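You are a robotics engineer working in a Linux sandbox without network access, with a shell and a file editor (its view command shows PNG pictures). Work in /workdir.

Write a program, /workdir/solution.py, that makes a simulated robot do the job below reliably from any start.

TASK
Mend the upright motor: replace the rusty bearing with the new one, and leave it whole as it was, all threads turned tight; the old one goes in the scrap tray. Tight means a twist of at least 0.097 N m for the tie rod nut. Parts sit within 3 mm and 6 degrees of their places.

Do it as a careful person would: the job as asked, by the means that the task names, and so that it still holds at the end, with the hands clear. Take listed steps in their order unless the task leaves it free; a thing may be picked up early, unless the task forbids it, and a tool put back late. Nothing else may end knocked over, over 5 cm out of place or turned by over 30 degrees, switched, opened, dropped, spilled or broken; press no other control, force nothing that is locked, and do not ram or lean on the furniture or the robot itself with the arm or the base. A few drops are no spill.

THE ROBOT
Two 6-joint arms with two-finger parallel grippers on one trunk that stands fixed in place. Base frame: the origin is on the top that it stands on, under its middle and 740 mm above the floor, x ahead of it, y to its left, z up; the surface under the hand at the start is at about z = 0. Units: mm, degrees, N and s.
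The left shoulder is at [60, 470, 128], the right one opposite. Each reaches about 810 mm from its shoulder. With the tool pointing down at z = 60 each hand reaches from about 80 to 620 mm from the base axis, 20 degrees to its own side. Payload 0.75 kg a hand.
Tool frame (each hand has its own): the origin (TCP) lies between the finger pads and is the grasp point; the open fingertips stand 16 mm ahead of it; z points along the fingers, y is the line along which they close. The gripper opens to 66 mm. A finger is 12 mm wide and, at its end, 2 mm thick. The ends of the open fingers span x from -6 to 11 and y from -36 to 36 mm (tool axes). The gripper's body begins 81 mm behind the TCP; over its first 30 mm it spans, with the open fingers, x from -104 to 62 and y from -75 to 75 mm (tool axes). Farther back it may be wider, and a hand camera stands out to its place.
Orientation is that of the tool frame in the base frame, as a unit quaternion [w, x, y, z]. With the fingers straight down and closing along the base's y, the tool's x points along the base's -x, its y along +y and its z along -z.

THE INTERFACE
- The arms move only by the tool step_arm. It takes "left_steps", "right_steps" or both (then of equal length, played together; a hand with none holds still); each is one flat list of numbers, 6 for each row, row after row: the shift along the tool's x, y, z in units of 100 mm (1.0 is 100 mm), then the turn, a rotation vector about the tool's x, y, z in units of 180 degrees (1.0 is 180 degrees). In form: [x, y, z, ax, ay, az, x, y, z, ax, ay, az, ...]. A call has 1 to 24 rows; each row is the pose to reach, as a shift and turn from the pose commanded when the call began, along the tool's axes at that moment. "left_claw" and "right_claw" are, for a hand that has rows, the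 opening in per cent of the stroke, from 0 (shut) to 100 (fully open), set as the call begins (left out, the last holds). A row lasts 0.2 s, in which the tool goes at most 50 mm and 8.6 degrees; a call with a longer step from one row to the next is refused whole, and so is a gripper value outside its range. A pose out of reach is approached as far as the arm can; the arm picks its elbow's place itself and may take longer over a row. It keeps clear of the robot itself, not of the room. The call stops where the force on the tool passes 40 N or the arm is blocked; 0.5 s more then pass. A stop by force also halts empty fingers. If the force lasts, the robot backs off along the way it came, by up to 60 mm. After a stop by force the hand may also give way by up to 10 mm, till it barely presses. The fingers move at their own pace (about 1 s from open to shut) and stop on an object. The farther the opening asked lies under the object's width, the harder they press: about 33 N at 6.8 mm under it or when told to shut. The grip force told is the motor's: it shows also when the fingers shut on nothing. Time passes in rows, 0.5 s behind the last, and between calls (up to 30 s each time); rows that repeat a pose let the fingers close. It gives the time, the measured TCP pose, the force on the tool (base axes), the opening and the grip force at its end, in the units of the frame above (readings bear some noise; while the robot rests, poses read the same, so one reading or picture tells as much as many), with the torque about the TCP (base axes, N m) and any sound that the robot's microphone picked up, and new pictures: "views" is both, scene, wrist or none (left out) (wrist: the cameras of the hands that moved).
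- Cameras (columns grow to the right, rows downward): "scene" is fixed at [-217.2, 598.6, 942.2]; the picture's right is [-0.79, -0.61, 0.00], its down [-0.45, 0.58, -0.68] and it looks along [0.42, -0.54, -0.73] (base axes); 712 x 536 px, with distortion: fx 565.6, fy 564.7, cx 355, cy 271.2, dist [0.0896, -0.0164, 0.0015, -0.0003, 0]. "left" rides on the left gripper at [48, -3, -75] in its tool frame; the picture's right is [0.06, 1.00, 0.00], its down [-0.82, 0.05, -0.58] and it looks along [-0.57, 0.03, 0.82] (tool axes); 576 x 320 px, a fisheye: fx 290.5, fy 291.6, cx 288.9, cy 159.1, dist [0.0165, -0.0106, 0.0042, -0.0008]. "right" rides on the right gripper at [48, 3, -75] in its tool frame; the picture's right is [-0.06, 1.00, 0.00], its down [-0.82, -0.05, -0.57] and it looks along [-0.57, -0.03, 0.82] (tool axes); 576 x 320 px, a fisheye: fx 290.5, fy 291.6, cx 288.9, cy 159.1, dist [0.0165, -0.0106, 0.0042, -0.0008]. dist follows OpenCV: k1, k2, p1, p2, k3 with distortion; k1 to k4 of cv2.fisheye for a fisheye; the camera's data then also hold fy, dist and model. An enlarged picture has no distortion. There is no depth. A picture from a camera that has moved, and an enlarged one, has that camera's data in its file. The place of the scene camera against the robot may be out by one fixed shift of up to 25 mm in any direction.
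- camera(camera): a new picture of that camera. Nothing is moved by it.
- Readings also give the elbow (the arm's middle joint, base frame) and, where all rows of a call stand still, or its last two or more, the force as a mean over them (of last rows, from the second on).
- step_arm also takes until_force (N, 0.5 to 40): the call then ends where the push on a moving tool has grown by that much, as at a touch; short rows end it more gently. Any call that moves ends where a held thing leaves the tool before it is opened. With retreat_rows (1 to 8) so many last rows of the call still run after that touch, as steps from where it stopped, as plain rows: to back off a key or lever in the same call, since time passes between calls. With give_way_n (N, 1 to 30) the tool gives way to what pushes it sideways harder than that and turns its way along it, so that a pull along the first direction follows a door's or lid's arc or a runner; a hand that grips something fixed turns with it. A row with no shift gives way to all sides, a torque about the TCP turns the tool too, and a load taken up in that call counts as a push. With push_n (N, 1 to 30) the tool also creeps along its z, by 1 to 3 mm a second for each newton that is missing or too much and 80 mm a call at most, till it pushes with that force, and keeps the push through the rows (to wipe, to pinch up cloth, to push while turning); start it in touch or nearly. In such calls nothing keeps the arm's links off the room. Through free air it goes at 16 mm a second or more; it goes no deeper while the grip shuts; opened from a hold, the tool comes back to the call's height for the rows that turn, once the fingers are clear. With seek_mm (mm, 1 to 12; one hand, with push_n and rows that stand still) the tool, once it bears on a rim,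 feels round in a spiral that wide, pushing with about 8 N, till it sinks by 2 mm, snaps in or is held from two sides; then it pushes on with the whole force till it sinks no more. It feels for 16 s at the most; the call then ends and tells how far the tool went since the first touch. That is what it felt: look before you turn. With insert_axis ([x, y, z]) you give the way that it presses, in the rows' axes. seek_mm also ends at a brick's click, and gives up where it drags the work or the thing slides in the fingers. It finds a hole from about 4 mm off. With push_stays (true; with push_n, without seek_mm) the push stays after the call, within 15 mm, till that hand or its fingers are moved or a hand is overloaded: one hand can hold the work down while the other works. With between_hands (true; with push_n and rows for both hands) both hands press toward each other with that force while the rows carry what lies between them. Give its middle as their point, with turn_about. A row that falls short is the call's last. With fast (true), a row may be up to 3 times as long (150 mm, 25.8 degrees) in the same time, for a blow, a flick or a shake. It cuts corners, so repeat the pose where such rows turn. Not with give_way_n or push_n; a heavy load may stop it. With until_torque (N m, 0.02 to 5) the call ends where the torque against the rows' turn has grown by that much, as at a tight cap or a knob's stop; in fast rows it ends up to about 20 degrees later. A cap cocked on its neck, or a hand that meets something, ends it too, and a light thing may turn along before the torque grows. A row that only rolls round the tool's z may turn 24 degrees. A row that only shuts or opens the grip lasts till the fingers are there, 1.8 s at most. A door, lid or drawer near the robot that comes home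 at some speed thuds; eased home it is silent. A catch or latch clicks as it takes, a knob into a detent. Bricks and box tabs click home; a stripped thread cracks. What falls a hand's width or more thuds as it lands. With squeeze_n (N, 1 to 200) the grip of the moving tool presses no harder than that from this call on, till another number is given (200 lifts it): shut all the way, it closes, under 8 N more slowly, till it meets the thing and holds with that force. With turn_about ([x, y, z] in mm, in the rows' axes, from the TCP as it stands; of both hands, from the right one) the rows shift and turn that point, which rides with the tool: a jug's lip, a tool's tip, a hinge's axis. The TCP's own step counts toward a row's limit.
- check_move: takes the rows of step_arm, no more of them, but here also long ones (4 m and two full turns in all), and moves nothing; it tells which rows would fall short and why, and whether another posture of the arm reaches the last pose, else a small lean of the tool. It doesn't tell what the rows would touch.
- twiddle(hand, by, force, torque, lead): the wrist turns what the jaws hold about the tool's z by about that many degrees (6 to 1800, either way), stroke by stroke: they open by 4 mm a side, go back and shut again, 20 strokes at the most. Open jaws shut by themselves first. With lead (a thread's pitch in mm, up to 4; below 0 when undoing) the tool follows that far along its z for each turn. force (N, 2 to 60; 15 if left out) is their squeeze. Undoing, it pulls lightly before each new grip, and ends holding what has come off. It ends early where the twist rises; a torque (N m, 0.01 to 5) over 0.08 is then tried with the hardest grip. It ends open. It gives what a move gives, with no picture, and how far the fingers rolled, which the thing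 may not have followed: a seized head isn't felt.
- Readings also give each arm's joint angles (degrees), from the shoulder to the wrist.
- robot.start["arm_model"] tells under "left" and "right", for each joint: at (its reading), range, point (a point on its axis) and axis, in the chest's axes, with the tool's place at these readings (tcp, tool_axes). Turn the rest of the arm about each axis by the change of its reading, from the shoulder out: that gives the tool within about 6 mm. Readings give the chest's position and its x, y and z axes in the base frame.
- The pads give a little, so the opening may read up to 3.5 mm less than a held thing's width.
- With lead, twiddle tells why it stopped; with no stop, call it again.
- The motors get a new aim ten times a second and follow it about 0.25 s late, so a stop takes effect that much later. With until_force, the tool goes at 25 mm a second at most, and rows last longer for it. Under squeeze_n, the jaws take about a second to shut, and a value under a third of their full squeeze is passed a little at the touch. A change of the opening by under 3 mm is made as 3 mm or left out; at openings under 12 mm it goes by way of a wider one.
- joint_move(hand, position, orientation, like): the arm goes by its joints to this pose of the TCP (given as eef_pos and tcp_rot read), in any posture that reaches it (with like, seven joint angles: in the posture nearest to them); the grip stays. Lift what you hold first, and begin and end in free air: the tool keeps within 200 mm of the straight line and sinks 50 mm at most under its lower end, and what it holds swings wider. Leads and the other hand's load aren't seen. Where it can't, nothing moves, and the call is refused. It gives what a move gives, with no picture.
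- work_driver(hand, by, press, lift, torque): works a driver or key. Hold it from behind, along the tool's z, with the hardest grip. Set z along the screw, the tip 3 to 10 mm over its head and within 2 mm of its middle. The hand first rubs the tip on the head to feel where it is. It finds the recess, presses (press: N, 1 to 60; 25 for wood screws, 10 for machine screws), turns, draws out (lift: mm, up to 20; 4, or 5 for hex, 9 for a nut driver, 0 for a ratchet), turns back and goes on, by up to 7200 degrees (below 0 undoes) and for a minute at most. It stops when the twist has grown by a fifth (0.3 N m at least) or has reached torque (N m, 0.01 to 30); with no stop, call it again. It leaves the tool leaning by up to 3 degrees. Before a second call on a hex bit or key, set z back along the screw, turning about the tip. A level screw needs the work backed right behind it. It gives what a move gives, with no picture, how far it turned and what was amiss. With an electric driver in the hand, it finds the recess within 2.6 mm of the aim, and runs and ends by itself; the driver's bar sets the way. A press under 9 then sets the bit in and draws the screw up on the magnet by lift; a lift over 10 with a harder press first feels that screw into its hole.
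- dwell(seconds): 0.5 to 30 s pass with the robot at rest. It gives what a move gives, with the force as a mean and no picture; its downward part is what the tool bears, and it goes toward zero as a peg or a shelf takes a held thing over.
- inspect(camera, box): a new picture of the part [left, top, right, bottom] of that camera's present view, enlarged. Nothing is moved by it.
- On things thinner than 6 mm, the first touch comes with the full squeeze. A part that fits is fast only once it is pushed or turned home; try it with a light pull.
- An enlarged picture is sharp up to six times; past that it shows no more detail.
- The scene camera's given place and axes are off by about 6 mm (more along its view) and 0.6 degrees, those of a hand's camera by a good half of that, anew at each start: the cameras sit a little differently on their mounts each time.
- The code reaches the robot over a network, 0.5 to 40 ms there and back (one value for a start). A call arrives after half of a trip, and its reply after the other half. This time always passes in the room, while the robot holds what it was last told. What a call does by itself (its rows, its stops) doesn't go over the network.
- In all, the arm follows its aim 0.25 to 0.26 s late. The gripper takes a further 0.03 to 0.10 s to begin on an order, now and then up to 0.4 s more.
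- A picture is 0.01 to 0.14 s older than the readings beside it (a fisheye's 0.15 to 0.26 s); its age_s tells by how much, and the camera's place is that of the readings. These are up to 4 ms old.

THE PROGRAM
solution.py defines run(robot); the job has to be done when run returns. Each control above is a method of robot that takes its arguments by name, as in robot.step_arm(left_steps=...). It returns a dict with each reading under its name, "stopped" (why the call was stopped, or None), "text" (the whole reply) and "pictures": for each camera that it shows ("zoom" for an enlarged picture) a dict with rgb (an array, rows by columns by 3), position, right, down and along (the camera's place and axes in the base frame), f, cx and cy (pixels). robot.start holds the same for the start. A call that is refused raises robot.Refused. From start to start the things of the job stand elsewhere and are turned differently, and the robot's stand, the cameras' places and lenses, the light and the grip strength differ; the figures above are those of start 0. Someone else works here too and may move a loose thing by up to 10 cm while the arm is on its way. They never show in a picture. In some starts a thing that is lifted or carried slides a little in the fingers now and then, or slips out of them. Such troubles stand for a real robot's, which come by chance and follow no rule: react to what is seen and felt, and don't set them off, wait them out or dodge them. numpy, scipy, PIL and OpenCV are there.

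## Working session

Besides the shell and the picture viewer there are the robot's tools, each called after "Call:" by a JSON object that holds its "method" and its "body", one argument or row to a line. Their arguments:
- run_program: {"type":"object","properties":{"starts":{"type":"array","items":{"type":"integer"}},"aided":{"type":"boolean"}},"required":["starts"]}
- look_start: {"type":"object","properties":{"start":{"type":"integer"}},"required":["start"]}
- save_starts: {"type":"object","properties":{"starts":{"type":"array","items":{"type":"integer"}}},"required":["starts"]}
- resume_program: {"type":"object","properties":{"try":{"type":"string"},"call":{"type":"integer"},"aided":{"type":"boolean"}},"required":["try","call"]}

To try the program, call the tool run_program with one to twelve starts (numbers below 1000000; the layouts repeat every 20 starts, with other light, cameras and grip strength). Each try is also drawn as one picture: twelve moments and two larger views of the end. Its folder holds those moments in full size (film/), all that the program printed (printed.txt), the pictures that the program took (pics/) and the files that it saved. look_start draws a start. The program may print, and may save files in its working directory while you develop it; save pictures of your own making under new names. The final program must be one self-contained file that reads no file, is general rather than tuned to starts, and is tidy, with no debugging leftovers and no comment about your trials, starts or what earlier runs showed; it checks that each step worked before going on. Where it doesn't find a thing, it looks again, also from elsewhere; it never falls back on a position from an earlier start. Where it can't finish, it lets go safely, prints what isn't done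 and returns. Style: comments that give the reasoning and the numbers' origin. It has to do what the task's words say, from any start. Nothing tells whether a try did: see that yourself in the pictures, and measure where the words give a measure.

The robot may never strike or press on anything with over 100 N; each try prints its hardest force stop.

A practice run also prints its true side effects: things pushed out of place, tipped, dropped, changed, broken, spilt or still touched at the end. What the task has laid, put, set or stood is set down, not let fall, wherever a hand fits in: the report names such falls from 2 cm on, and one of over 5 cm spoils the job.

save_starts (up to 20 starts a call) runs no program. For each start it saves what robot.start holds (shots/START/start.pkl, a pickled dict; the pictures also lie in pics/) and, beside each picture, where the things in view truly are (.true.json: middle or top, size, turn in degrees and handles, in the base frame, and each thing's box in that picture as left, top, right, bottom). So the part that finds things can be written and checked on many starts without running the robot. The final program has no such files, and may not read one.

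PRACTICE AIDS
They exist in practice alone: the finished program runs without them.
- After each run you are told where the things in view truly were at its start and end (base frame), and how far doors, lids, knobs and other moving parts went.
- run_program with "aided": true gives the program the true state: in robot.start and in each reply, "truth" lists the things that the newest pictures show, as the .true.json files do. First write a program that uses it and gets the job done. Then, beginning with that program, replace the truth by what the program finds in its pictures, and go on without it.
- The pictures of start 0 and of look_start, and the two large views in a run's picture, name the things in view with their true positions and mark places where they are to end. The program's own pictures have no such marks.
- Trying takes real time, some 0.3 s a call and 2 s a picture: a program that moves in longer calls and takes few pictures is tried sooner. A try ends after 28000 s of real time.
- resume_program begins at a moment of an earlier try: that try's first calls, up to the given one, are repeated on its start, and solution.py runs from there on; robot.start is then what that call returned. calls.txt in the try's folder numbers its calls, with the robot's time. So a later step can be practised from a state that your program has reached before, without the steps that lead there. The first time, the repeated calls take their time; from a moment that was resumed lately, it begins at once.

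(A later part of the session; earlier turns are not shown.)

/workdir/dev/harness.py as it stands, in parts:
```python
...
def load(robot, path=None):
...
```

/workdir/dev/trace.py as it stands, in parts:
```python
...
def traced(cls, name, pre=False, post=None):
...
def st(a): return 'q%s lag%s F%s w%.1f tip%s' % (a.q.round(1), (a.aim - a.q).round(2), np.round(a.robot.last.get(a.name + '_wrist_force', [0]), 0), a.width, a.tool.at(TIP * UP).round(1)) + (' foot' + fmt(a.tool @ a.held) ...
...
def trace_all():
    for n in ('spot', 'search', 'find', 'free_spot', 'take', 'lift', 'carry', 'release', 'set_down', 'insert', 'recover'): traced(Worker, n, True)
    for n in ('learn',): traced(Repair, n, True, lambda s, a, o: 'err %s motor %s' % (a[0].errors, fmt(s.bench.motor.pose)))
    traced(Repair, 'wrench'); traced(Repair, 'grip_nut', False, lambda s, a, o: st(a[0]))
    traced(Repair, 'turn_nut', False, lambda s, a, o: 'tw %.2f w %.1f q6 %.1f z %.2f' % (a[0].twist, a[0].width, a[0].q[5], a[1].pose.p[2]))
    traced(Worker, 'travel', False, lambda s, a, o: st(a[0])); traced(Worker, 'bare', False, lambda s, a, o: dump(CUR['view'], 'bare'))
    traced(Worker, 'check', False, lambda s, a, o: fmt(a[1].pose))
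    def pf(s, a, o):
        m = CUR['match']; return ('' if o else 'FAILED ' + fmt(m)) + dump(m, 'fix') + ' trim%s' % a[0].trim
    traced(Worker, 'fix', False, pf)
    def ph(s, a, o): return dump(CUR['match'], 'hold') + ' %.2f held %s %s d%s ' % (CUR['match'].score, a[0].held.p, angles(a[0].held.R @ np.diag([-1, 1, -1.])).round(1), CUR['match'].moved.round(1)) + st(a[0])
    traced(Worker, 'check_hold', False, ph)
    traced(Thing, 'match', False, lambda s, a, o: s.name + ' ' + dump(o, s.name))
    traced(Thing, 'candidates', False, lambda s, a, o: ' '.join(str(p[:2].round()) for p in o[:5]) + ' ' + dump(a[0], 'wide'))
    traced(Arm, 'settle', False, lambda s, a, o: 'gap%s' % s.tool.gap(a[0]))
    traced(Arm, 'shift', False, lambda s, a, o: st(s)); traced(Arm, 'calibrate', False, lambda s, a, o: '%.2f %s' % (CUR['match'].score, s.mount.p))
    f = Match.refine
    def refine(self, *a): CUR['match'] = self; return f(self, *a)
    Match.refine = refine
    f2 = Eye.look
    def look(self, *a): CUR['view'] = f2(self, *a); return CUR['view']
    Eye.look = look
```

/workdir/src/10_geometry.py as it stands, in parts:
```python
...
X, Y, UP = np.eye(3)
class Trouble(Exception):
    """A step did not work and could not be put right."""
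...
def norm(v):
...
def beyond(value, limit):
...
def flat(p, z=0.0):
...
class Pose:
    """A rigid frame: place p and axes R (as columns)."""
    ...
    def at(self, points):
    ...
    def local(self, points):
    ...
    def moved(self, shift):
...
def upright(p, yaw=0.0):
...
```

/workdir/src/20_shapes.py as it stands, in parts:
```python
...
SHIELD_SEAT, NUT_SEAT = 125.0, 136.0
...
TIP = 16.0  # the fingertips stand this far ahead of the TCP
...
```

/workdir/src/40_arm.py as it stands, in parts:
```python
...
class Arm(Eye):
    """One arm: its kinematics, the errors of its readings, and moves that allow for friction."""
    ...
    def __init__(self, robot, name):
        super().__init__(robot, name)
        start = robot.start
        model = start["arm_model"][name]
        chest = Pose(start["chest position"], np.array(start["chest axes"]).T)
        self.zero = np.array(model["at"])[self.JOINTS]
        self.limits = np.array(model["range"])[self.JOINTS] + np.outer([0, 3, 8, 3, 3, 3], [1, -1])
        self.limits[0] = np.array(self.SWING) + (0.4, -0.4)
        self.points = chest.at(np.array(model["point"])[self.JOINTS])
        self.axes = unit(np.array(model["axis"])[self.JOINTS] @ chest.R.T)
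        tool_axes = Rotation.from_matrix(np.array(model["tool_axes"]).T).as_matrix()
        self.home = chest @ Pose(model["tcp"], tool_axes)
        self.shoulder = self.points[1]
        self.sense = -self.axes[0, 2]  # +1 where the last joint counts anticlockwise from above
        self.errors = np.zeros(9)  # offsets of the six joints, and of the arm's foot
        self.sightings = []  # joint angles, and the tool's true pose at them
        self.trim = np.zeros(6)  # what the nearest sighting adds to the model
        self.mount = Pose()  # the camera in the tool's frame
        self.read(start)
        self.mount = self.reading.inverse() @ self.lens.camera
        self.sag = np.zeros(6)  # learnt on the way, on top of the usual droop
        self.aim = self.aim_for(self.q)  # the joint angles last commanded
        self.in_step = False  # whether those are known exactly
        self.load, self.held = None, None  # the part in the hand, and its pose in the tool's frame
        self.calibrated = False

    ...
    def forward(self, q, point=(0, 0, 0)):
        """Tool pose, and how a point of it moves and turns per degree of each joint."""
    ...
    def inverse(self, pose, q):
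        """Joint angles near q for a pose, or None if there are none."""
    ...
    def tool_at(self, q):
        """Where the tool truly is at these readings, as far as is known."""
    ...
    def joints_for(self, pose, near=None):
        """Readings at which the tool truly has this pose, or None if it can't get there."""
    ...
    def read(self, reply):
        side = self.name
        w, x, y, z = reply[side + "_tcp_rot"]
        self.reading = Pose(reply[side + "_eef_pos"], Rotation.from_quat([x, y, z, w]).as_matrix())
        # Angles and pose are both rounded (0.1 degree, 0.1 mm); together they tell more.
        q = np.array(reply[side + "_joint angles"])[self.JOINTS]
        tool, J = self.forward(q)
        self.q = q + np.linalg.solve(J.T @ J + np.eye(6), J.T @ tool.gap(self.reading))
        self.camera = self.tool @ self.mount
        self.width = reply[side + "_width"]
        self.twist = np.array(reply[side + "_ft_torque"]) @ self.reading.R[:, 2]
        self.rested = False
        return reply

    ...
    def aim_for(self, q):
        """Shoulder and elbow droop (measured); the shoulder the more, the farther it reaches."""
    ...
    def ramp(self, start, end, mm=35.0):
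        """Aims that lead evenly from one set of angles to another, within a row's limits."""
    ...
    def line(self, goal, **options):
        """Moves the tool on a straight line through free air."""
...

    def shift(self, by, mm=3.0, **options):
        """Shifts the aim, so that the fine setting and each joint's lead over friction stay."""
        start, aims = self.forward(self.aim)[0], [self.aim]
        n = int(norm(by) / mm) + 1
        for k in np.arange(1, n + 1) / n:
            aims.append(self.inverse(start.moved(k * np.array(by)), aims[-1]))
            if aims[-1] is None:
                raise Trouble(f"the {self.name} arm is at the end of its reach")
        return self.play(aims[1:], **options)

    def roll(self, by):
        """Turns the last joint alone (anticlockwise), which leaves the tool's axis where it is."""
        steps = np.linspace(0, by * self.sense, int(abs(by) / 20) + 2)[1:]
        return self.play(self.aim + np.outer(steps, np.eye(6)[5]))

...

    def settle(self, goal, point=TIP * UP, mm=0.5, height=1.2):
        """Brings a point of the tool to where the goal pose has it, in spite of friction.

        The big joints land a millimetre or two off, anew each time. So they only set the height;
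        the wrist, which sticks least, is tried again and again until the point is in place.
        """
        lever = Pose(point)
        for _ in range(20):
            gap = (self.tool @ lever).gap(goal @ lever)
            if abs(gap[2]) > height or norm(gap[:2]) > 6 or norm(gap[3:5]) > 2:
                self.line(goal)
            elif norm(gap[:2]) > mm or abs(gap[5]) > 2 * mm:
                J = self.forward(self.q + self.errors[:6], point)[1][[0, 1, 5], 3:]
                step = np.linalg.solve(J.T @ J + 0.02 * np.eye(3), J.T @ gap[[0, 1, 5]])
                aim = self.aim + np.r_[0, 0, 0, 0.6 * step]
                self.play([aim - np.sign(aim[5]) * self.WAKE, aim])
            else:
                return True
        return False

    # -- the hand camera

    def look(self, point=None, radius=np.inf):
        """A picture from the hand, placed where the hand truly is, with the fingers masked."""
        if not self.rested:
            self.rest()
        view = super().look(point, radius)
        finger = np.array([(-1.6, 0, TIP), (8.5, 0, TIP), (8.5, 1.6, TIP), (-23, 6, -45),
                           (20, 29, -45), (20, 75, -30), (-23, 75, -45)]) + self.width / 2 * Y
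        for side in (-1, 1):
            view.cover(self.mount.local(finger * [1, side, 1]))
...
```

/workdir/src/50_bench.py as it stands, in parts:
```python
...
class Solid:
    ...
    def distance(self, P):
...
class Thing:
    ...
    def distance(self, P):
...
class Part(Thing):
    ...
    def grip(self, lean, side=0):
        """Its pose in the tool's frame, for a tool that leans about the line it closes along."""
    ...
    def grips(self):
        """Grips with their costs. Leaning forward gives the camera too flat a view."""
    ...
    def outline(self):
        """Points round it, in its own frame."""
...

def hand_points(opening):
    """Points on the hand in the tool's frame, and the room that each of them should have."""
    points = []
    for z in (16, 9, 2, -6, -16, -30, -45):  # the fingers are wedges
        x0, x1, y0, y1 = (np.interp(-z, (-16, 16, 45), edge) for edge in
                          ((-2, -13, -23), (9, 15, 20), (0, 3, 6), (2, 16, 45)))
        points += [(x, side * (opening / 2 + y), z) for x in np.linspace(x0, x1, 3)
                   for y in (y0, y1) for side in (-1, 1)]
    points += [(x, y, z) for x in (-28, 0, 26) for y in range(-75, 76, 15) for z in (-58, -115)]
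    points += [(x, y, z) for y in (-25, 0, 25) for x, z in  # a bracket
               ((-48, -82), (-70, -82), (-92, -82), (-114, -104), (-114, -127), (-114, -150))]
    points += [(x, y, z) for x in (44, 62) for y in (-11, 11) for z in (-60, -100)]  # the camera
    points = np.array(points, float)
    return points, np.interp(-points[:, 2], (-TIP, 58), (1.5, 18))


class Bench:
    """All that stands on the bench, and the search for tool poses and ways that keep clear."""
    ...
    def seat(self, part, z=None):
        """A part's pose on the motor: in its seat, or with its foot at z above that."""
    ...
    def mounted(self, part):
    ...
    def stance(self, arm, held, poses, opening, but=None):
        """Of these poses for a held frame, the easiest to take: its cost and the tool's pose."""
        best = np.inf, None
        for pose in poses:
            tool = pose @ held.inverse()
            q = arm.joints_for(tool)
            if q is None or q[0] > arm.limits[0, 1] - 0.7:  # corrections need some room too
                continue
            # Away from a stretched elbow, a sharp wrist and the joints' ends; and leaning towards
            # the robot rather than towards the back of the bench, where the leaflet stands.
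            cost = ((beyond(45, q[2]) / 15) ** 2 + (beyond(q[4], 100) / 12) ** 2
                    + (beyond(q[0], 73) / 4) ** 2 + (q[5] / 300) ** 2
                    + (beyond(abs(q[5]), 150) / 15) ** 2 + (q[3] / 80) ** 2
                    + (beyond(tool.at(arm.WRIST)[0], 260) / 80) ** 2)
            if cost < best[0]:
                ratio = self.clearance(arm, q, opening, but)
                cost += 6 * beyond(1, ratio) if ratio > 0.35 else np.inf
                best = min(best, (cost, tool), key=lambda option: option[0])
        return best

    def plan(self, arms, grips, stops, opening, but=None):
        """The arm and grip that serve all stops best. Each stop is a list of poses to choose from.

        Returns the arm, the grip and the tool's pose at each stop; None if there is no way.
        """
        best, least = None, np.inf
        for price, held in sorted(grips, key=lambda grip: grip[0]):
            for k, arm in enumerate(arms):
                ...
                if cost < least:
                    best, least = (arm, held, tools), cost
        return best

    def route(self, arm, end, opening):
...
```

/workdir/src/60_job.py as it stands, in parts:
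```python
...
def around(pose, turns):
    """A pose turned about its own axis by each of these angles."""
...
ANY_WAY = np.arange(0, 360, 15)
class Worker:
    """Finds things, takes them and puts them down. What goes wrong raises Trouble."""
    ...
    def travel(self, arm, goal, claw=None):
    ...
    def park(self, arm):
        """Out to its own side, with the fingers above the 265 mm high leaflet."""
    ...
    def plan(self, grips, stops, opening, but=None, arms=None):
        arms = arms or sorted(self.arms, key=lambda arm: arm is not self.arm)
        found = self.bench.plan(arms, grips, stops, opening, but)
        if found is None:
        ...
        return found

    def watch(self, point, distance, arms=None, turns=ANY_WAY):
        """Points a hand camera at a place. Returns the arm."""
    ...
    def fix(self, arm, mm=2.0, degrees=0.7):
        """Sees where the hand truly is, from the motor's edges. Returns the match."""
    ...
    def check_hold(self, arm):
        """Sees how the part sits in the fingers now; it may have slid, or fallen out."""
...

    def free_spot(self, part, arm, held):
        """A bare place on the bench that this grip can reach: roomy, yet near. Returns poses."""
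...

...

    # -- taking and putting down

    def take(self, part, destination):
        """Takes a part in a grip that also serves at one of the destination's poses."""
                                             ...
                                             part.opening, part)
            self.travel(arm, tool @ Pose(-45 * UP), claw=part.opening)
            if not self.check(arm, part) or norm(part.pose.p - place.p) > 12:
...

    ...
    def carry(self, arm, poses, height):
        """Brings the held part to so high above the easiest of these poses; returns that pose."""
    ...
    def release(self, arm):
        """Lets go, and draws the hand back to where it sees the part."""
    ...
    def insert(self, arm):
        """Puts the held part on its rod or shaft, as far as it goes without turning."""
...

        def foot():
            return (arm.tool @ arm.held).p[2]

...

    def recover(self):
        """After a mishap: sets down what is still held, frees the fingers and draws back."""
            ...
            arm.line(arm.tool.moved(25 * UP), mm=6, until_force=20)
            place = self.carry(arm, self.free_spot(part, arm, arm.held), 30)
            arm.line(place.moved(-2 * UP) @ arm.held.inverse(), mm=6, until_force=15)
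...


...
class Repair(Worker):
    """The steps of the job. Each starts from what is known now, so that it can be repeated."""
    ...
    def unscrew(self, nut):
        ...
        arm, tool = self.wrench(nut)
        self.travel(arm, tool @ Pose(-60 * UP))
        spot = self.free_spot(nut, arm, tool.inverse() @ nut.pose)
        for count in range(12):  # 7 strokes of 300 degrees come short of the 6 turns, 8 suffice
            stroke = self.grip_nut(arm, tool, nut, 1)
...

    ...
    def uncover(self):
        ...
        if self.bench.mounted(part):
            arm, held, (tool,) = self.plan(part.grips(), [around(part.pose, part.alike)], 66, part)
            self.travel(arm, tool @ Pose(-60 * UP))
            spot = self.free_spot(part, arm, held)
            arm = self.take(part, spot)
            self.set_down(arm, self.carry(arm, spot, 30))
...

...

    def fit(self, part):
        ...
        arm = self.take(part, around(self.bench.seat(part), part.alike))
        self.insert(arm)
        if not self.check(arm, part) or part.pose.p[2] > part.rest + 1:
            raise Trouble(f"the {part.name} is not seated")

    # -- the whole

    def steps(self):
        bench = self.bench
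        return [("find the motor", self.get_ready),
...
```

View /workdir/pics/b.png

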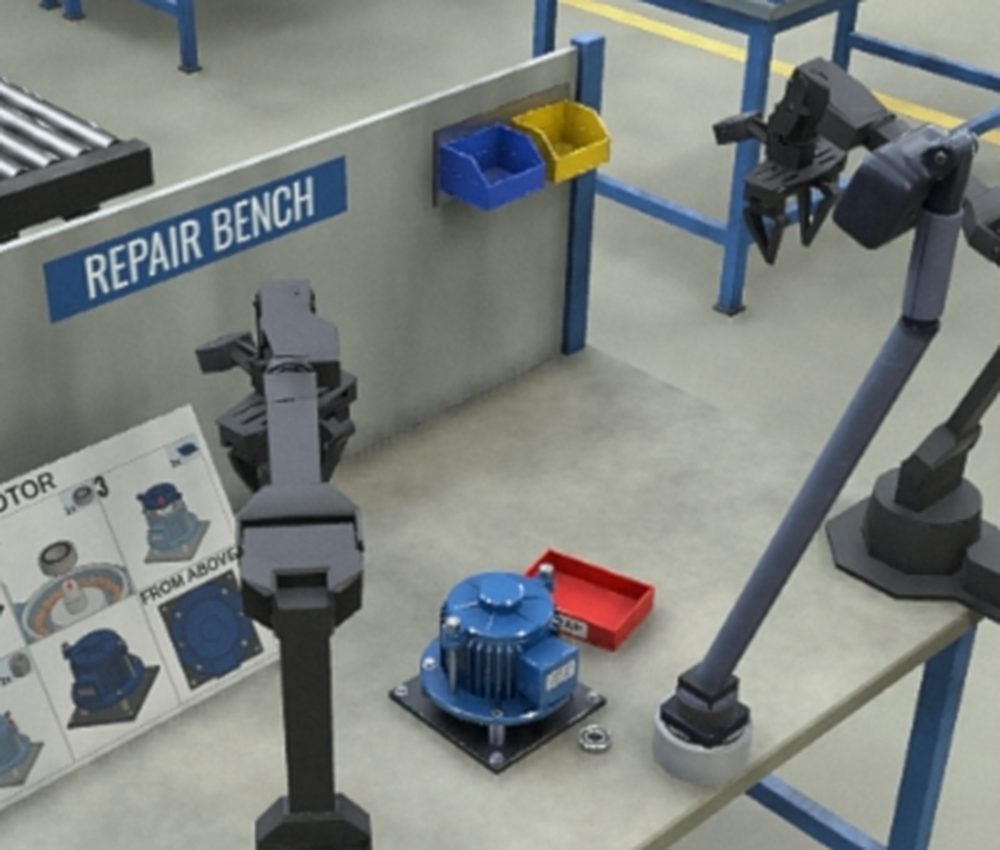

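View /workdir/runs/030_start0/film.png

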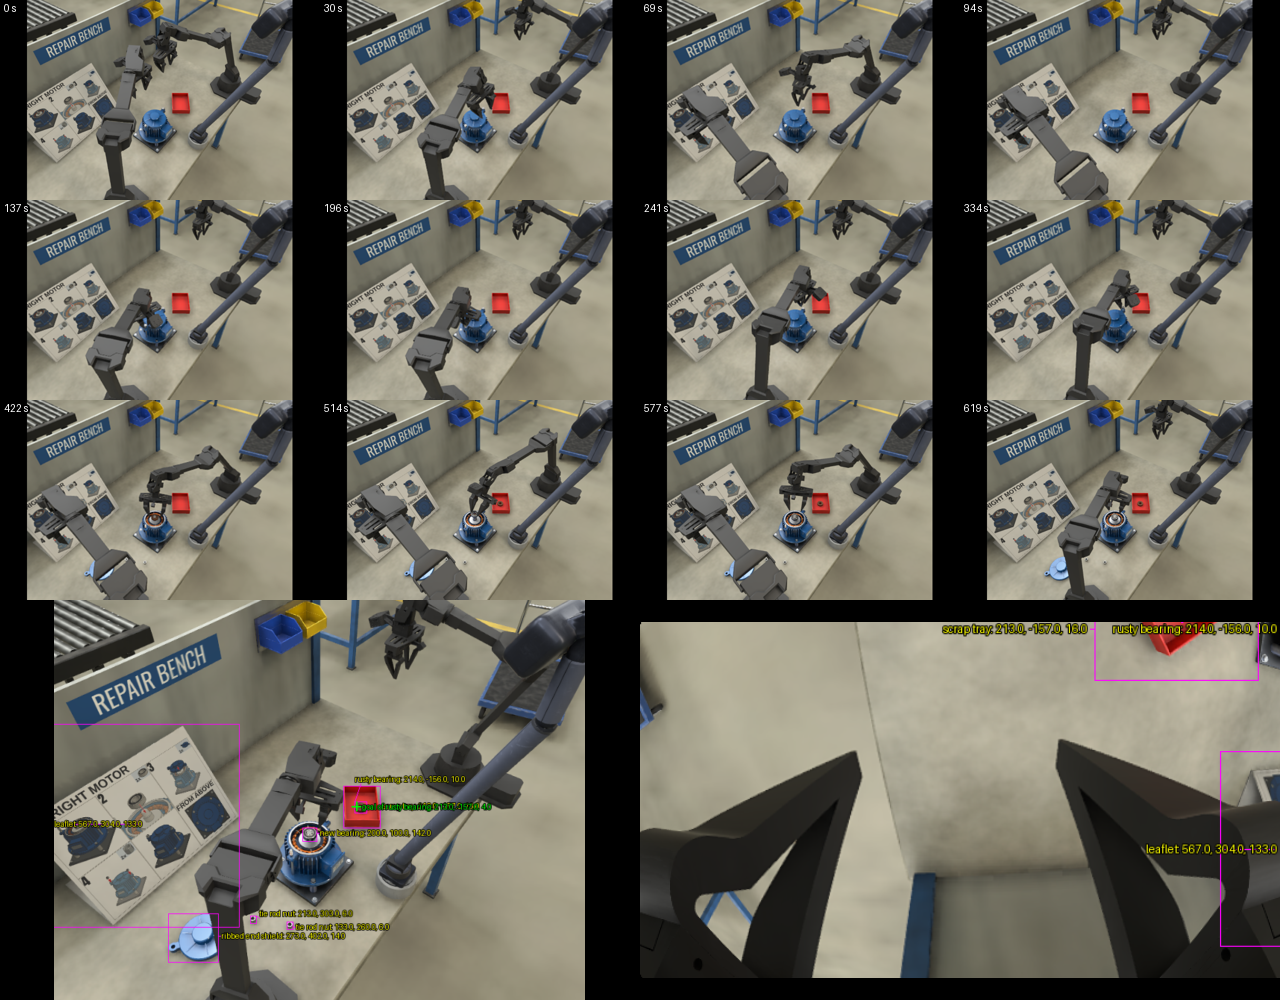

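```bash
cd /workdir; python3 - <<'E'
p='src/40_arm.py'; s=open(p).read()
s=s.replace('''        self.twist = np.array(reply[side + "_ft_torque"]) @ self.reading.R[:, 2]
''','''        self.push = reply[side + "_wrist_force"][2]  # it includes some 4 N of friction
        self.twist = np.array(reply[side + "_ft_torque"]) @ self.reading.R[:, 2]
        self.clicked = self.clicked or "click" in reply.get("text", "")
''')
s=s.replace('''        self.mount = Pose()  # the camera in the tool's frame
''','''        self.mount = Pose()  # the camera in the tool's frame
        self.clicked = False
''')
old=s[s.index("    def settle(self"):s.index("    # -- the hand camera\n\n    def look")]
new='''    def wrist_step(self, point, gap):
        """A turn of the three wrist joints that closes most of a gap in x, y and yaw at a point."""
        J = self.forward(self.q + self.errors[:6], point)[1][[0, 1, 5], 3:]
        step = np.linalg.solve(J.T @ J + 0.02 * np.eye(3), J.T @ gap[[0, 1, 5]])
        return np.r_[0, 0, 0, 0.6 * step]

    def settle(self, goal, point=TIP * UP, mm=0.5, height=1.2):
        """Brings a point of the tool to where the goal pose has it, in spite of friction.

        The big joints land a millimetre or two off, anew each time. So they only set the height;
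        the wrist, which sticks least, is tried again and again until the point is in place.
        """
        lever = Pose(point)
        for _ in range(20):
            gap = (self.tool @ lever).gap(goal @ lever)
            if abs(gap[2]) > height or norm(gap[:2]) > 6 or norm(gap[3:5]) > 2:
                self.line(goal)
            elif norm(gap[:2]) > mm or abs(gap[5]) > 2 * mm:
                aim = self.aim + self.wrist_step(point, gap)
                self.play([aim - np.sign(aim[5]) * self.WAKE, aim])
            else:
                return True
        return False

    def lower(self, goal, point, mm, force):
        """Goes down step by step, with a point kept over its goal, till it is there or bears."""
        lever = Pose(point)
        for _ in range(25):
            gap = (self.tool @ lever).gap(goal @ lever)
            if gap[2] > -0.5 or self.push > force:
                return
            aim = self.shifted(np.clip(gap[2], -mm, -2) * UP) + self.wrist_step(point, gap)
            if self.play([aim - np.sign(aim[5]) * self.WAKE / 3, aim]):
                return

'''
s=s.replace(old,new)
old=s[s.index("    def shift(self"):s.index("    def roll(self")]
new='''    def shifted(self, by):
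        aim = self.inverse(self.forward(self.aim)[0].moved(by), self.aim)
        if aim is None:
            raise Trouble(f"the {self.name} arm is at the end of its reach")
        return aim

    def shift(self, by, mm=3.0, **options):
        """Shifts the aim, so that the fine setting and each joint's lead over friction stay."""
        steps = np.linspace(0, 1, int(norm(by) / mm) + 2)[1:]
        return self.play([self.shifted(k * by) for k in steps], **options)

'''
s=s.replace(old,new)
open(p,'w').write(s)

p='src/50_bench.py'; s=open(p).read()
s=s.replace('''            if cost < best[0]:
                ratio''','''            if cost < best[0] and arm.joints_for(tool @ BACK, q) is not None:
                ratio''')
s=s.replace('''def hand_points(opening):''','''BACK = Pose(-45 * UP)  # drawn back by so much from a grip, the camera sees the whole part


def hand_points(opening):''')
s=s.replace('''        Returns the arm, the grip and the tool's pose at each stop; None if there is no way.
''','''        Returns their cost and, if there is a way, the arm, the grip and the tool's poses.
''')
s=s.replace('''                    best, least = (arm, held, tools), cost
        return best
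''','''                    best, least = (arm, held, tools), cost
        return least, best
''')
open(p,'w').write(s)

p='src/60_job.py'; s=open(p).read()
s=s.replace("found = self.bench.plan(arms, grips, stops, opening, but)","_, found = self.bench.plan(arms, grips, stops, opening, but)")
s=s.replace("tool @ Pose(-45 * UP)","tool @ BACK")
old=s[s.index("    def free_spot(self"):s.index("    # -- taking and putting down")]
new='''    def free_spot(self, part, near, holds):
        """Poses for a part on a bare place of the bench: roomy, easy to reach, yet near.

        `holds` lists the ways to hold it: cost, arm and grip.
        """
        bench, options = self.bench, []
        grid = np.array([(x, y, 0.0) for x in range(90, 340, 20) for y in range(-480, 481, 20)])
        for place, room in zip(grid, bench.distance(grid + 5 * UP, part) - part.radius):
            cost = beyond(100, room) / 25 + norm(place - flat(near)) / 200 + beyond(place[0], 200) / 60
            for price, arm, held in holds if room > 22 else []:
                extra, tool = bench.stance(arm, held, around(Pose(place), ANY_WAY[::4]),
                                           part.opening, part)
                if tool:
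                    options.append((cost + price + extra, place, arm))
        for _ in range(8):
            if not options:
                break
            _, place, arm = min(options, key=lambda option: option[0])
            if arm.load or self.bare(arm, place, part.radius + 20):
                return around(Pose(place), ANY_WAY)
            options = [option for option in options if norm(option[1] - place) > 45]
        raise Trouble(f"there is no free place for the {part.name}")

    def bare(self, arm, place, radius):
        """Whether a round patch of the bench shows no edges; shadows are too soft to count."""
        span = np.arange(-radius, radius + 1, 2.0)
        view = self.watch(place, 160 + 1.5 * radius, [arm]).look()
        image, shown = view.plan(0, place[0] + span, place[1] + span)
        slope = np.hypot(*(norm(cv2.Sobel(image, cv2.CV_32F, *k, scale=0.125))
                           for k in ((1, 0), (0, 1))))
        patch = np.hypot(span[None], span[:, None]) < radius
        return shown[patch].mean() > 0.75 and (slope[patch & shown] > 14).sum() < 5

'''
s=s.replace(old,new)
old=s[s.index("        def foot():"):s.index("    def recover(self")]
new='''        def at(z):
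            return Pose(flat(seat.p, z), seat.R) @ arm.held.inverse()

        for _ in range(4):
            if part is not bench.shield:  # which hides the motor; earlier sightings serve then
                self.fix(arm)
            self.check_hold(arm)
            arm.line(at(part.entry + 3), mm=6)  # the chamfers catch what is under 2 mm off
            arm.settle(at(part.entry + 3), arm.held.p, mm=0.5, height=2)
            arm.lower(at(part.entry - 4), arm.held.p, mm=3, force=13)
            self.check_hold(arm)
            if (arm.tool @ arm.held).p[2] < part.entry - 2.5:
                break
            arm.line(at(part.entry + 14), mm=6)
        else:
            raise Trouble(f"the {part.name} does not go on")
        arm.lower(at(part.rest), arm.held.p, mm=6, force=13)
        self.release(arm)

    def press(self, part):
        """Presses a part down with both fingertips, set just beside the shaft."""
        top = around(part.pose.moved((part.height - part.tips) * UP), ANY_WAY)
        arm, _, (tool,) = self.plan(part.grips(), [top], 20, part)
        self.travel(arm, tool @ BACK, claw=part.opening)
        self.fix(arm)
        arm.line(tool.moved(4 * UP), mm=12, claw=20)
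        arm.settle(tool.moved(4 * UP), mm=0.9, height=2)
        # Push fits take up to 30 N, and the soft arm gives 1 mm or more for each newton.
        arm.clicked = False
        arm.shift(-60 * UP, mm=2.6, until_force=30)
        arm.line(tool @ BACK, mm=12, claw=part.opening)
        return arm

'''
s=s.replace(old,new)
s=s.replace("place = self.carry(arm, self.free_spot(part, arm, arm.held), 30)","place = self.carry(arm, self.free_spot(part, arm.tool.p, [(0, arm, arm.held)]), 30)")
s=s.replace('''        self.travel(arm, tool @ Pose(-60 * UP))
        spot = self.free_spot(nut, arm, tool.inverse() @ nut.pose)
''','''        spot = self.free_spot(nut, tool.p, [(0, arm, tool.inverse() @ nut.pose)])
''')
old=s[s.index("            arm, held, (tool,) = self.plan(part.grips(), [around(part.pose, part.alike)], 66, part)"):s.index("            arm = self.take(part, spot)")]
new='''            plans = [self.bench.plan([arm], part.grips(), [[part.pose]], part.opening, part)
                     for arm in self.arms]
            spot = self.free_spot(part, part.pose.p, [(cost, *way[:2]) for cost, way in plans if way])
'''
s=s.replace(old,new)
old=s[s.index("        self.insert(arm)\n        if not self.check(arm, part) or"):s.index("    # -- the whole")]
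new='''        self.insert(arm)
        if self.check(arm, part) and (part is self.bench.new or part.pose.p[2] > part.rest + 1):
            arm = self.press(part)
            self.check(arm, part)
        if not part.pose or part.pose.p[2] > part.rest + 1.1 and not arm.clicked:
            raise Trouble(f"the {part.name} is not seated")

'''
s=s.replace(old,new)
open(p,'w').write(s)

p='dev/trace.py'; s=open(p).read()
s=s.replace("'insert', 'recover'","'insert', 'press', 'recover'")
s=s.replace("    traced(Arm, 'shift',","    traced(Arm, 'lower', False, lambda s, a, o: st(s))\n    traced(Arm, 'shift',")
open(p,'w').write(s)
E
cat > dev/plansim.py <<'E'
"""Offline test of the planning: perfect vision, ideal arms. usage: plansim.py layouts... """
exec(open('/workdir/dev/lib.py').read()); exec(open('/workdir/dev/trace.py').read())
import json, traceback
class Fake:
    class Refused(Exception): pass
    def __init__(s, k): s.start = pickle.load(open(f'/workdir/shots/{k}/start.pkl', 'rb')); s.n = 0
NEW = {0:(27,-95),1:(52,-149),2:(82,72),3:(132,-89),4:(3,-141),5:(293,-49),6:(221,-35),7:(133,-52),8:(69,-78),9:(15,-113),10:(215,-53),11:(33,-255),12:(88,-122),13:(181,-298),14:(84,-43),15:(91,-134),16:(165,-87),17:(112,-71),18:(155,-3),19:(21,-180)}
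def truth_of(k):
    T = {}
    for c in ('left', 'right', 'scene'):
        for t in json.load(open(f'/workdir/shots/{k}/pics/000_{c}.true.json'))['things']: T[t['name']] = t
    return T
S = {}
def leaf_dist(P):
    L = S['leaf']; Q = L.local(P)   # x along the board, y depth (front at -96)
    d = np.maximum.reduce([(-96 + 0.5 * Q[..., 2] - Q[..., 1]) / 1.118, np.abs(Q[..., 0]) - 210, Q[..., 2] - 265, Q[..., 1] - 96])
    return d
def note(arm, q):
    tool = arm.tool_at(q); P = tool.at(hand_points(arm.width)[0])
    if arm.load: P = np.vstack([P, (tool @ arm.held).at(arm.load.outline())])
    P = np.vstack([P, np.linspace(tool.p, tool.at(arm.WRIST), 5)])
    d = leaf_dist(P).min()
    if d < S['leafmin'][0]: S['leafmin'] = (round(d), S['step'], tool.p.round())
def play(self, aims, claw=None, **o):
    if claw is not None: self.width = claw
    if o.get('until_force') == 30: return 'force'
    off = self.aim - self.q; self.aim = np.array(aims[-1]); self.q = self.aim - off; note(self, self.q)
    self.twist = 0.3 if S.get('tight') and S['tight']() else 0
def drive(self, path, mm=35, claw=None, **o):
    if claw is not None: self.width = claw
    for a, b in zip([self.q] + list(path), path):
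        for q in self.ramp(a, b, 25): note(self, q)
    self.q = np.array(path[-1]); self.aim = self.aim_for(self.q)
Arm.play, Arm.drive = play, drive
Arm.get_in_step = Arm.calibrate = Arm.rest = Arm.relax = lambda s: None
Arm.learn_sag = lambda s, q: None
Arm.settle = lambda s, goal, *a, **k: s.line(goal)
Arm.lower = lambda s, goal, *a, **k: s.line(goal)
Worker.fix = lambda *a: None; Worker.check_hold = lambda *a: None
def check(s, arm, t):
    if s.bench.mounted(t) and not isinstance(t, Nut): t.pose = s.bench.seat(t)
    return True
Worker.check = check
def shut(s, arm, part): arm.width = part.width
Worker.shut = shut
def bare(s, arm, place, r):
    s.watch(place, 160 + 1.5 * r, [arm]); ok = leaf_dist(place[None])[0] > r; S['out'].append('bare%s%s' % (place[:2].astype(int), '' if ok else 'NO')); return ok
Worker.bare = bare
_plan = Bench.plan
def plan(s, arms, grips, stops, opening, but=None):
    c, way = _plan(s, arms, grips, stops, opening, but)
    if but is not None: S['out'].append('%s:%s' % (but.name[:3], '%s%.0f/%.1f' % (way[0].name[0], way[2][0].tilt, c) if way else '-'))
    return c, way
Bench.plan = plan
def sim(k, seed, new=None):
    rng = np.random.default_rng(seed); T = truth_of(k); job = Repair(Fake(k)); b = job.bench
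    lf = T['leaflet']; L = upright(flat(lf['centre']), lf['yaw'])
    if L.R[0, 1] < 0: L = upright(L.p, lf['yaw'] + 180)
    S.update(leaf=L, leafmin=(999,), step='ready', out=[], tight=None)
    for arm in job.arms:
        if seed: arm.errors[:] = rng.normal(size=9) * [.5, .3, .3, 2.5, 1.5, 3, 4, 4, .3]
        job.park(arm)
    b.motor.pose = upright(flat(T['ribbed end shield']['centre']) + (flat(rng.normal(size=2) * 3) if seed else 0))
    tr = T['scrap tray']; b.tray.pose = upright(flat(tr.get('centre') or tr['top']), tr['yaw']); b.new.pose = upright(flat(NEW[k] if new is None else new))
    for part in (*b.nuts, b.shield): part.pose = b.seat(part)
    job.arms.sort(key=lambda arm: norm(arm.shoulder - b.motor.pose.p))
    for arm in job.arms:
        for turns in (ANY_WAY, *np.split(ANY_WAY, 4)):
            with suppress(Trouble): job.watch(flat(b.motor.pose.p, 135), 200, [arm], turns)
    t0 = time.process_time(); bad = []
    for name, step in job.steps()[3:]:
        S['step'] = name
        if 'screw' in name: nut = step.args[0]; S['tight'] = lambda: nut.pose is not None and nut.pose.p[2] <= NUT_SEAT and job.arm.width < 14
        try: step()
        except Trouble as e: bad.append(f'{name}: {e}'); job.arm.load = None; break
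    return '%2d %s leaf%s cpu%.0f | %s' % (k, 'FAIL ' + str(bad) if bad else 'ok', S['leafmin'], time.process_time() - t0, ' '.join(S['out']))
if __name__ == '__main__':
    seed = int(sys.argv[1])
    for k in map(int, sys.argv[2:]): print(sim(k, seed), flush=True)
E
(python3 dev/plansim.py 0 0 1 2 3 4 5 6 7 8 9 > /tmp/a.txt 2>&1 & python3 dev/plansim.py 0 10 11 12 13 14 15 16 17 18 19 > /tmp/b.txt 2>&1; wait); cat /tmp/a.txt /tmp/b.txt
```

```text
 0 ok leaf(71, 'take the end shield off', array([331., 420.,  31.])) cpu6 | fir:l0/0.3 bare[210 300] sec:l0/0.0 bare[130 260] end:l0/0.1 end:- bare[330 420] end:l8/0.6 rus:r16/1.0 new:r40/5.7 new:l0/0.3 end:l8/0.6 fir:l24/1.8 fir:l0/0.0 sec:l28/1.7 sec:l0/0.0
 1 FAIL ['take the end shield off: there is no free place for the end shield'] leaf(98, 'take the first nut off', array([190., 100.,  17.])) cpu3 | fir:l0/0.1 bare[190 100] sec:r0/0.3 bare[ 270 -480] end:r0/0.1 end:-
 2 FAIL ['put the new bearing on: no hand gets at [82. 72.  0.]'] leaf(79, 'take the end shield off', array([273., 399.,  30.])) cpu4 | fir:l0/0.3 bare[210 300] sec:l0/0.0 bare[130 260] end:l0/0.1 end:- bare[330 420]NO bare[270 400] end:l0/0.1 rus:l4/0.1 new:-
 3 ok leaf(61, 'take the end shield off', array([252., 316.,  30.])) cpu7 | fir:l1/1.1 bare[150 240] sec:r7/23.1 bare[ 210 -100] end:l8/0.2 end:r12/0.6 bare[310 320]NO bare[250 320] end:l8/0.2 rus:r16/0.9 new:r16/0.7 new:l8/0.5 end:l8/0.2 fir:l28/1.6 fir:l1/0.8 sec:r28/2.4 sec:r7/22.3
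 4 FAIL ['take the end shield off: there is no free place for the end shield'] leaf(64, 'take the end shield off', array([236., 293., 192.])) cpu5 | fir:l1/1.1 bare[150 240] sec:r7/23.1 bare[ 190 -100] end:l8/0.2 end:r12/0.6 bare[310 320]NO bare[250 320]NO bare[290 260]NO bare[330 380]NO bare[270 380]NO bare[330 440]NO bare[330 220]NO bare[290 480]NO
 5 ok leaf(75, 'screw the first nut tight', array([213., 297.,  17.])) cpu7 | fir:l0/0.3 bare[210 300] sec:l0/0.0 bare[210 -60] end:l0/0.1 end:- bare[330 420]NO bare[270 400] end:l0/0.1 rus:r16/1.0 new:l4/0.4 new:l0/0.0 end:l0/0.1 fir:l24/1.8 fir:l0/0.0 sec:r28/2.6 sec:r0/0.1
 6 ok leaf(55, 'screw the first nut tight', array([213., 297.,  17.])) cpu7 | fir:l0/0.3 bare[210 300] sec:l0/0.0 bare[130 260] end:l0/0.1 end:- bare[330 420]NO bare[270 400] end:l0/0.1 rus:r16/1.1 new:l4/0.5 new:l0/0.0 end:l0/0.1 fir:l24/1.8 fir:l0/0.0 sec:l28/1.7 sec:l0/0.0
 7 FAIL ['take the end shield off: there is no free place for the end shield'] leaf(76, 'take the end shield off', array([297., 339., 230.])) cpu4 | fir:l0/0.3 bare[210 300] sec:l0/0.0 bare[230 -60] end:l0/0.1 end:- bare[330 420]NO bare[270 400]NO bare[330 480]NO bare[310 360]NO bare[330 300]NO
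 8 FAIL ['take the end shield off: there is no free place for the end shield'] leaf(89, 'take the end shield off', array([218., 482., 189.])) cpu4 | fir:l0/0.3 bare[210 300] sec:l0/0.0 bare[130 260] end:l0/0.1 end:- bare[330 420]NO bare[270 400]NO bare[330 480]NO bare[310 360]NO bare[330 300]NO
 9 FAIL ['take the end shield off: there is no free place for the end shield'] leaf(34, 'take the first nut off', array([210., 300.,  17.])) cpu4 | fir:l0/0.3 bare[210 300] sec:l0/0.0 bare[130 260] end:l0/0.1 end:- bare[330 420]NO bare[270 400]NO bare[330 480]NO bare[310 360]NO bare[330 300]NO
10 FAIL ['take the end shield off: there is no free place for the end shield'] leaf(93, 'take the first nut off', array([210., 300.,  17.])) cpu4 | fir:l0/0.3 bare[210 300] sec:l0/0.0 bare[130 260] end:l0/0.1 end:- bare[330 420]NO bare[270 400]NO bare[330 480]NO bare[310 360]NO bare[330 300]NO
11 ok leaf(55, 'take the end shield off', array([252., 318.,  30.])) cpu6 | fir:l0/0.0 bare[190 200] sec:r0/0.3 bare[ 270 -380] end:r0/0.1 end:l0/0.1 bare[310 340]NO bare[250 320] end:l0/0.1 rus:r0/0.3 new:r24/1.4 new:r0/0.0 end:l0/0.4 fir:l28/1.9 fir:l0/0.0 sec:r28/2.2 sec:r0/0.0
12 ok leaf(80, 'screw the first nut tight', array([216., 247.,  56.])) cpu7 | fir:l0/0.3 bare[190 240] sec:l0/0.1 bare[230 340] end:l0/0.1 end:r0/0.5 bare[ 130 -260] end:r0/0.5 rus:r4/0.2 new:r20/0.9 new:r4/0.1 end:r0/0.5 fir:l28/2.1 fir:l0/0.0 sec:l28/1.6 sec:l0/0.1
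13 ok leaf(64, 'take the end shield off', array([332., 480.,  30.])) cpu7 | fir:l0/0.3 bare[190 240] sec:l0/0.1 bare[230 340] end:l0/0.1 end:r0/0.5 bare[330 480] end:l4/0.6 rus:r4/0.4 new:r4/0.1 new:r4/0.1 end:l4/0.9 fir:l28/1.8 fir:l0/0.0 sec:l28/1.6 sec:l0/0.1
14 FAIL ['take the end shield off: there is no free place for the end shield'] leaf(41, 'take the end shield off', array([218., 483., 189.])) cpu4 | fir:l0/0.3 bare[210 300] sec:l0/0.0 bare[130 260] end:l0/0.1 end:- bare[330 420]NO bare[270 400]NO bare[330 480]NO bare[310 360]NO bare[330 300]NO
15 FAIL ['take the end shield off: there is no free place for the end shield'] leaf(75, 'take the end shield off', array([218., 483., 189.])) cpu5 | fir:l0/0.3 bare[210 300] sec:l0/0.0 bare[210 -60] end:l0/0.1 end:- bare[330 420]NO bare[270 400]NO bare[330 480]NO bare[310 360]NO bare[330 300]NO
16 FAIL ['take the end shield off: there is no free place for the end shield'] leaf(100, 'take the first nut off', array([210., 300.,  17.])) cpu4 | fir:l0/0.3 bare[210 300] sec:l0/0.0 bare[130 260] end:l0/0.1 end:- bare[330 420]NO bare[270 400]NO bare[330 480]NO bare[310 360]NO bare[330 300]NO
17 ok leaf(49, 'screw the first nut tight', array([214., 296.,  17.])) cpu8 | fir:l0/0.3 bare[210 300] sec:l6/17.3 bare[210 -60] end:l4/0.1 end:- bare[330 420]NO bare[270 400]NO bare[330 480]NO bare[330 260]NO bare[310 360]NO bare[330 -40] end:l8/0.5 rus:r20/1.4 new:r20/1.1 new:l4/0.4 end:l8/0.5 fir:l28/1.5 fir:l0/0.0 sec:r28/2.6 sec:l6/16.8
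18 ok leaf(91, 'take the end shield off', array([273., 399.,  30.])) cpu7 | fir:l0/0.3 bare[210 300] sec:l0/0.0 bare[130 260] end:l0/0.1 end:- bare[330 420]NO bare[270 400] end:l0/0.1 rus:r16/1.0 new:r28/2.4 new:l0/0.3 end:l0/0.1 fir:l24/1.8 fir:l0/0.0 sec:l28/1.7 sec:l0/0.0
19 ok leaf(65, 'take the end shield off', array([273., 399.,  30.])) cpu7 | fir:l0/0.3 bare[210 300] sec:l0/0.0 bare[210 -60] end:l0/0.1 end:- bare[330 420]NO bare[270 400] end:l0/0.1 rus:r16/1.1 new:r32/2.4 new:l0/0.3 end:l0/0.1 fir:l24/1.8 fir:l0/0.0 sec:r28/2.5 sec:r0/0.1
```

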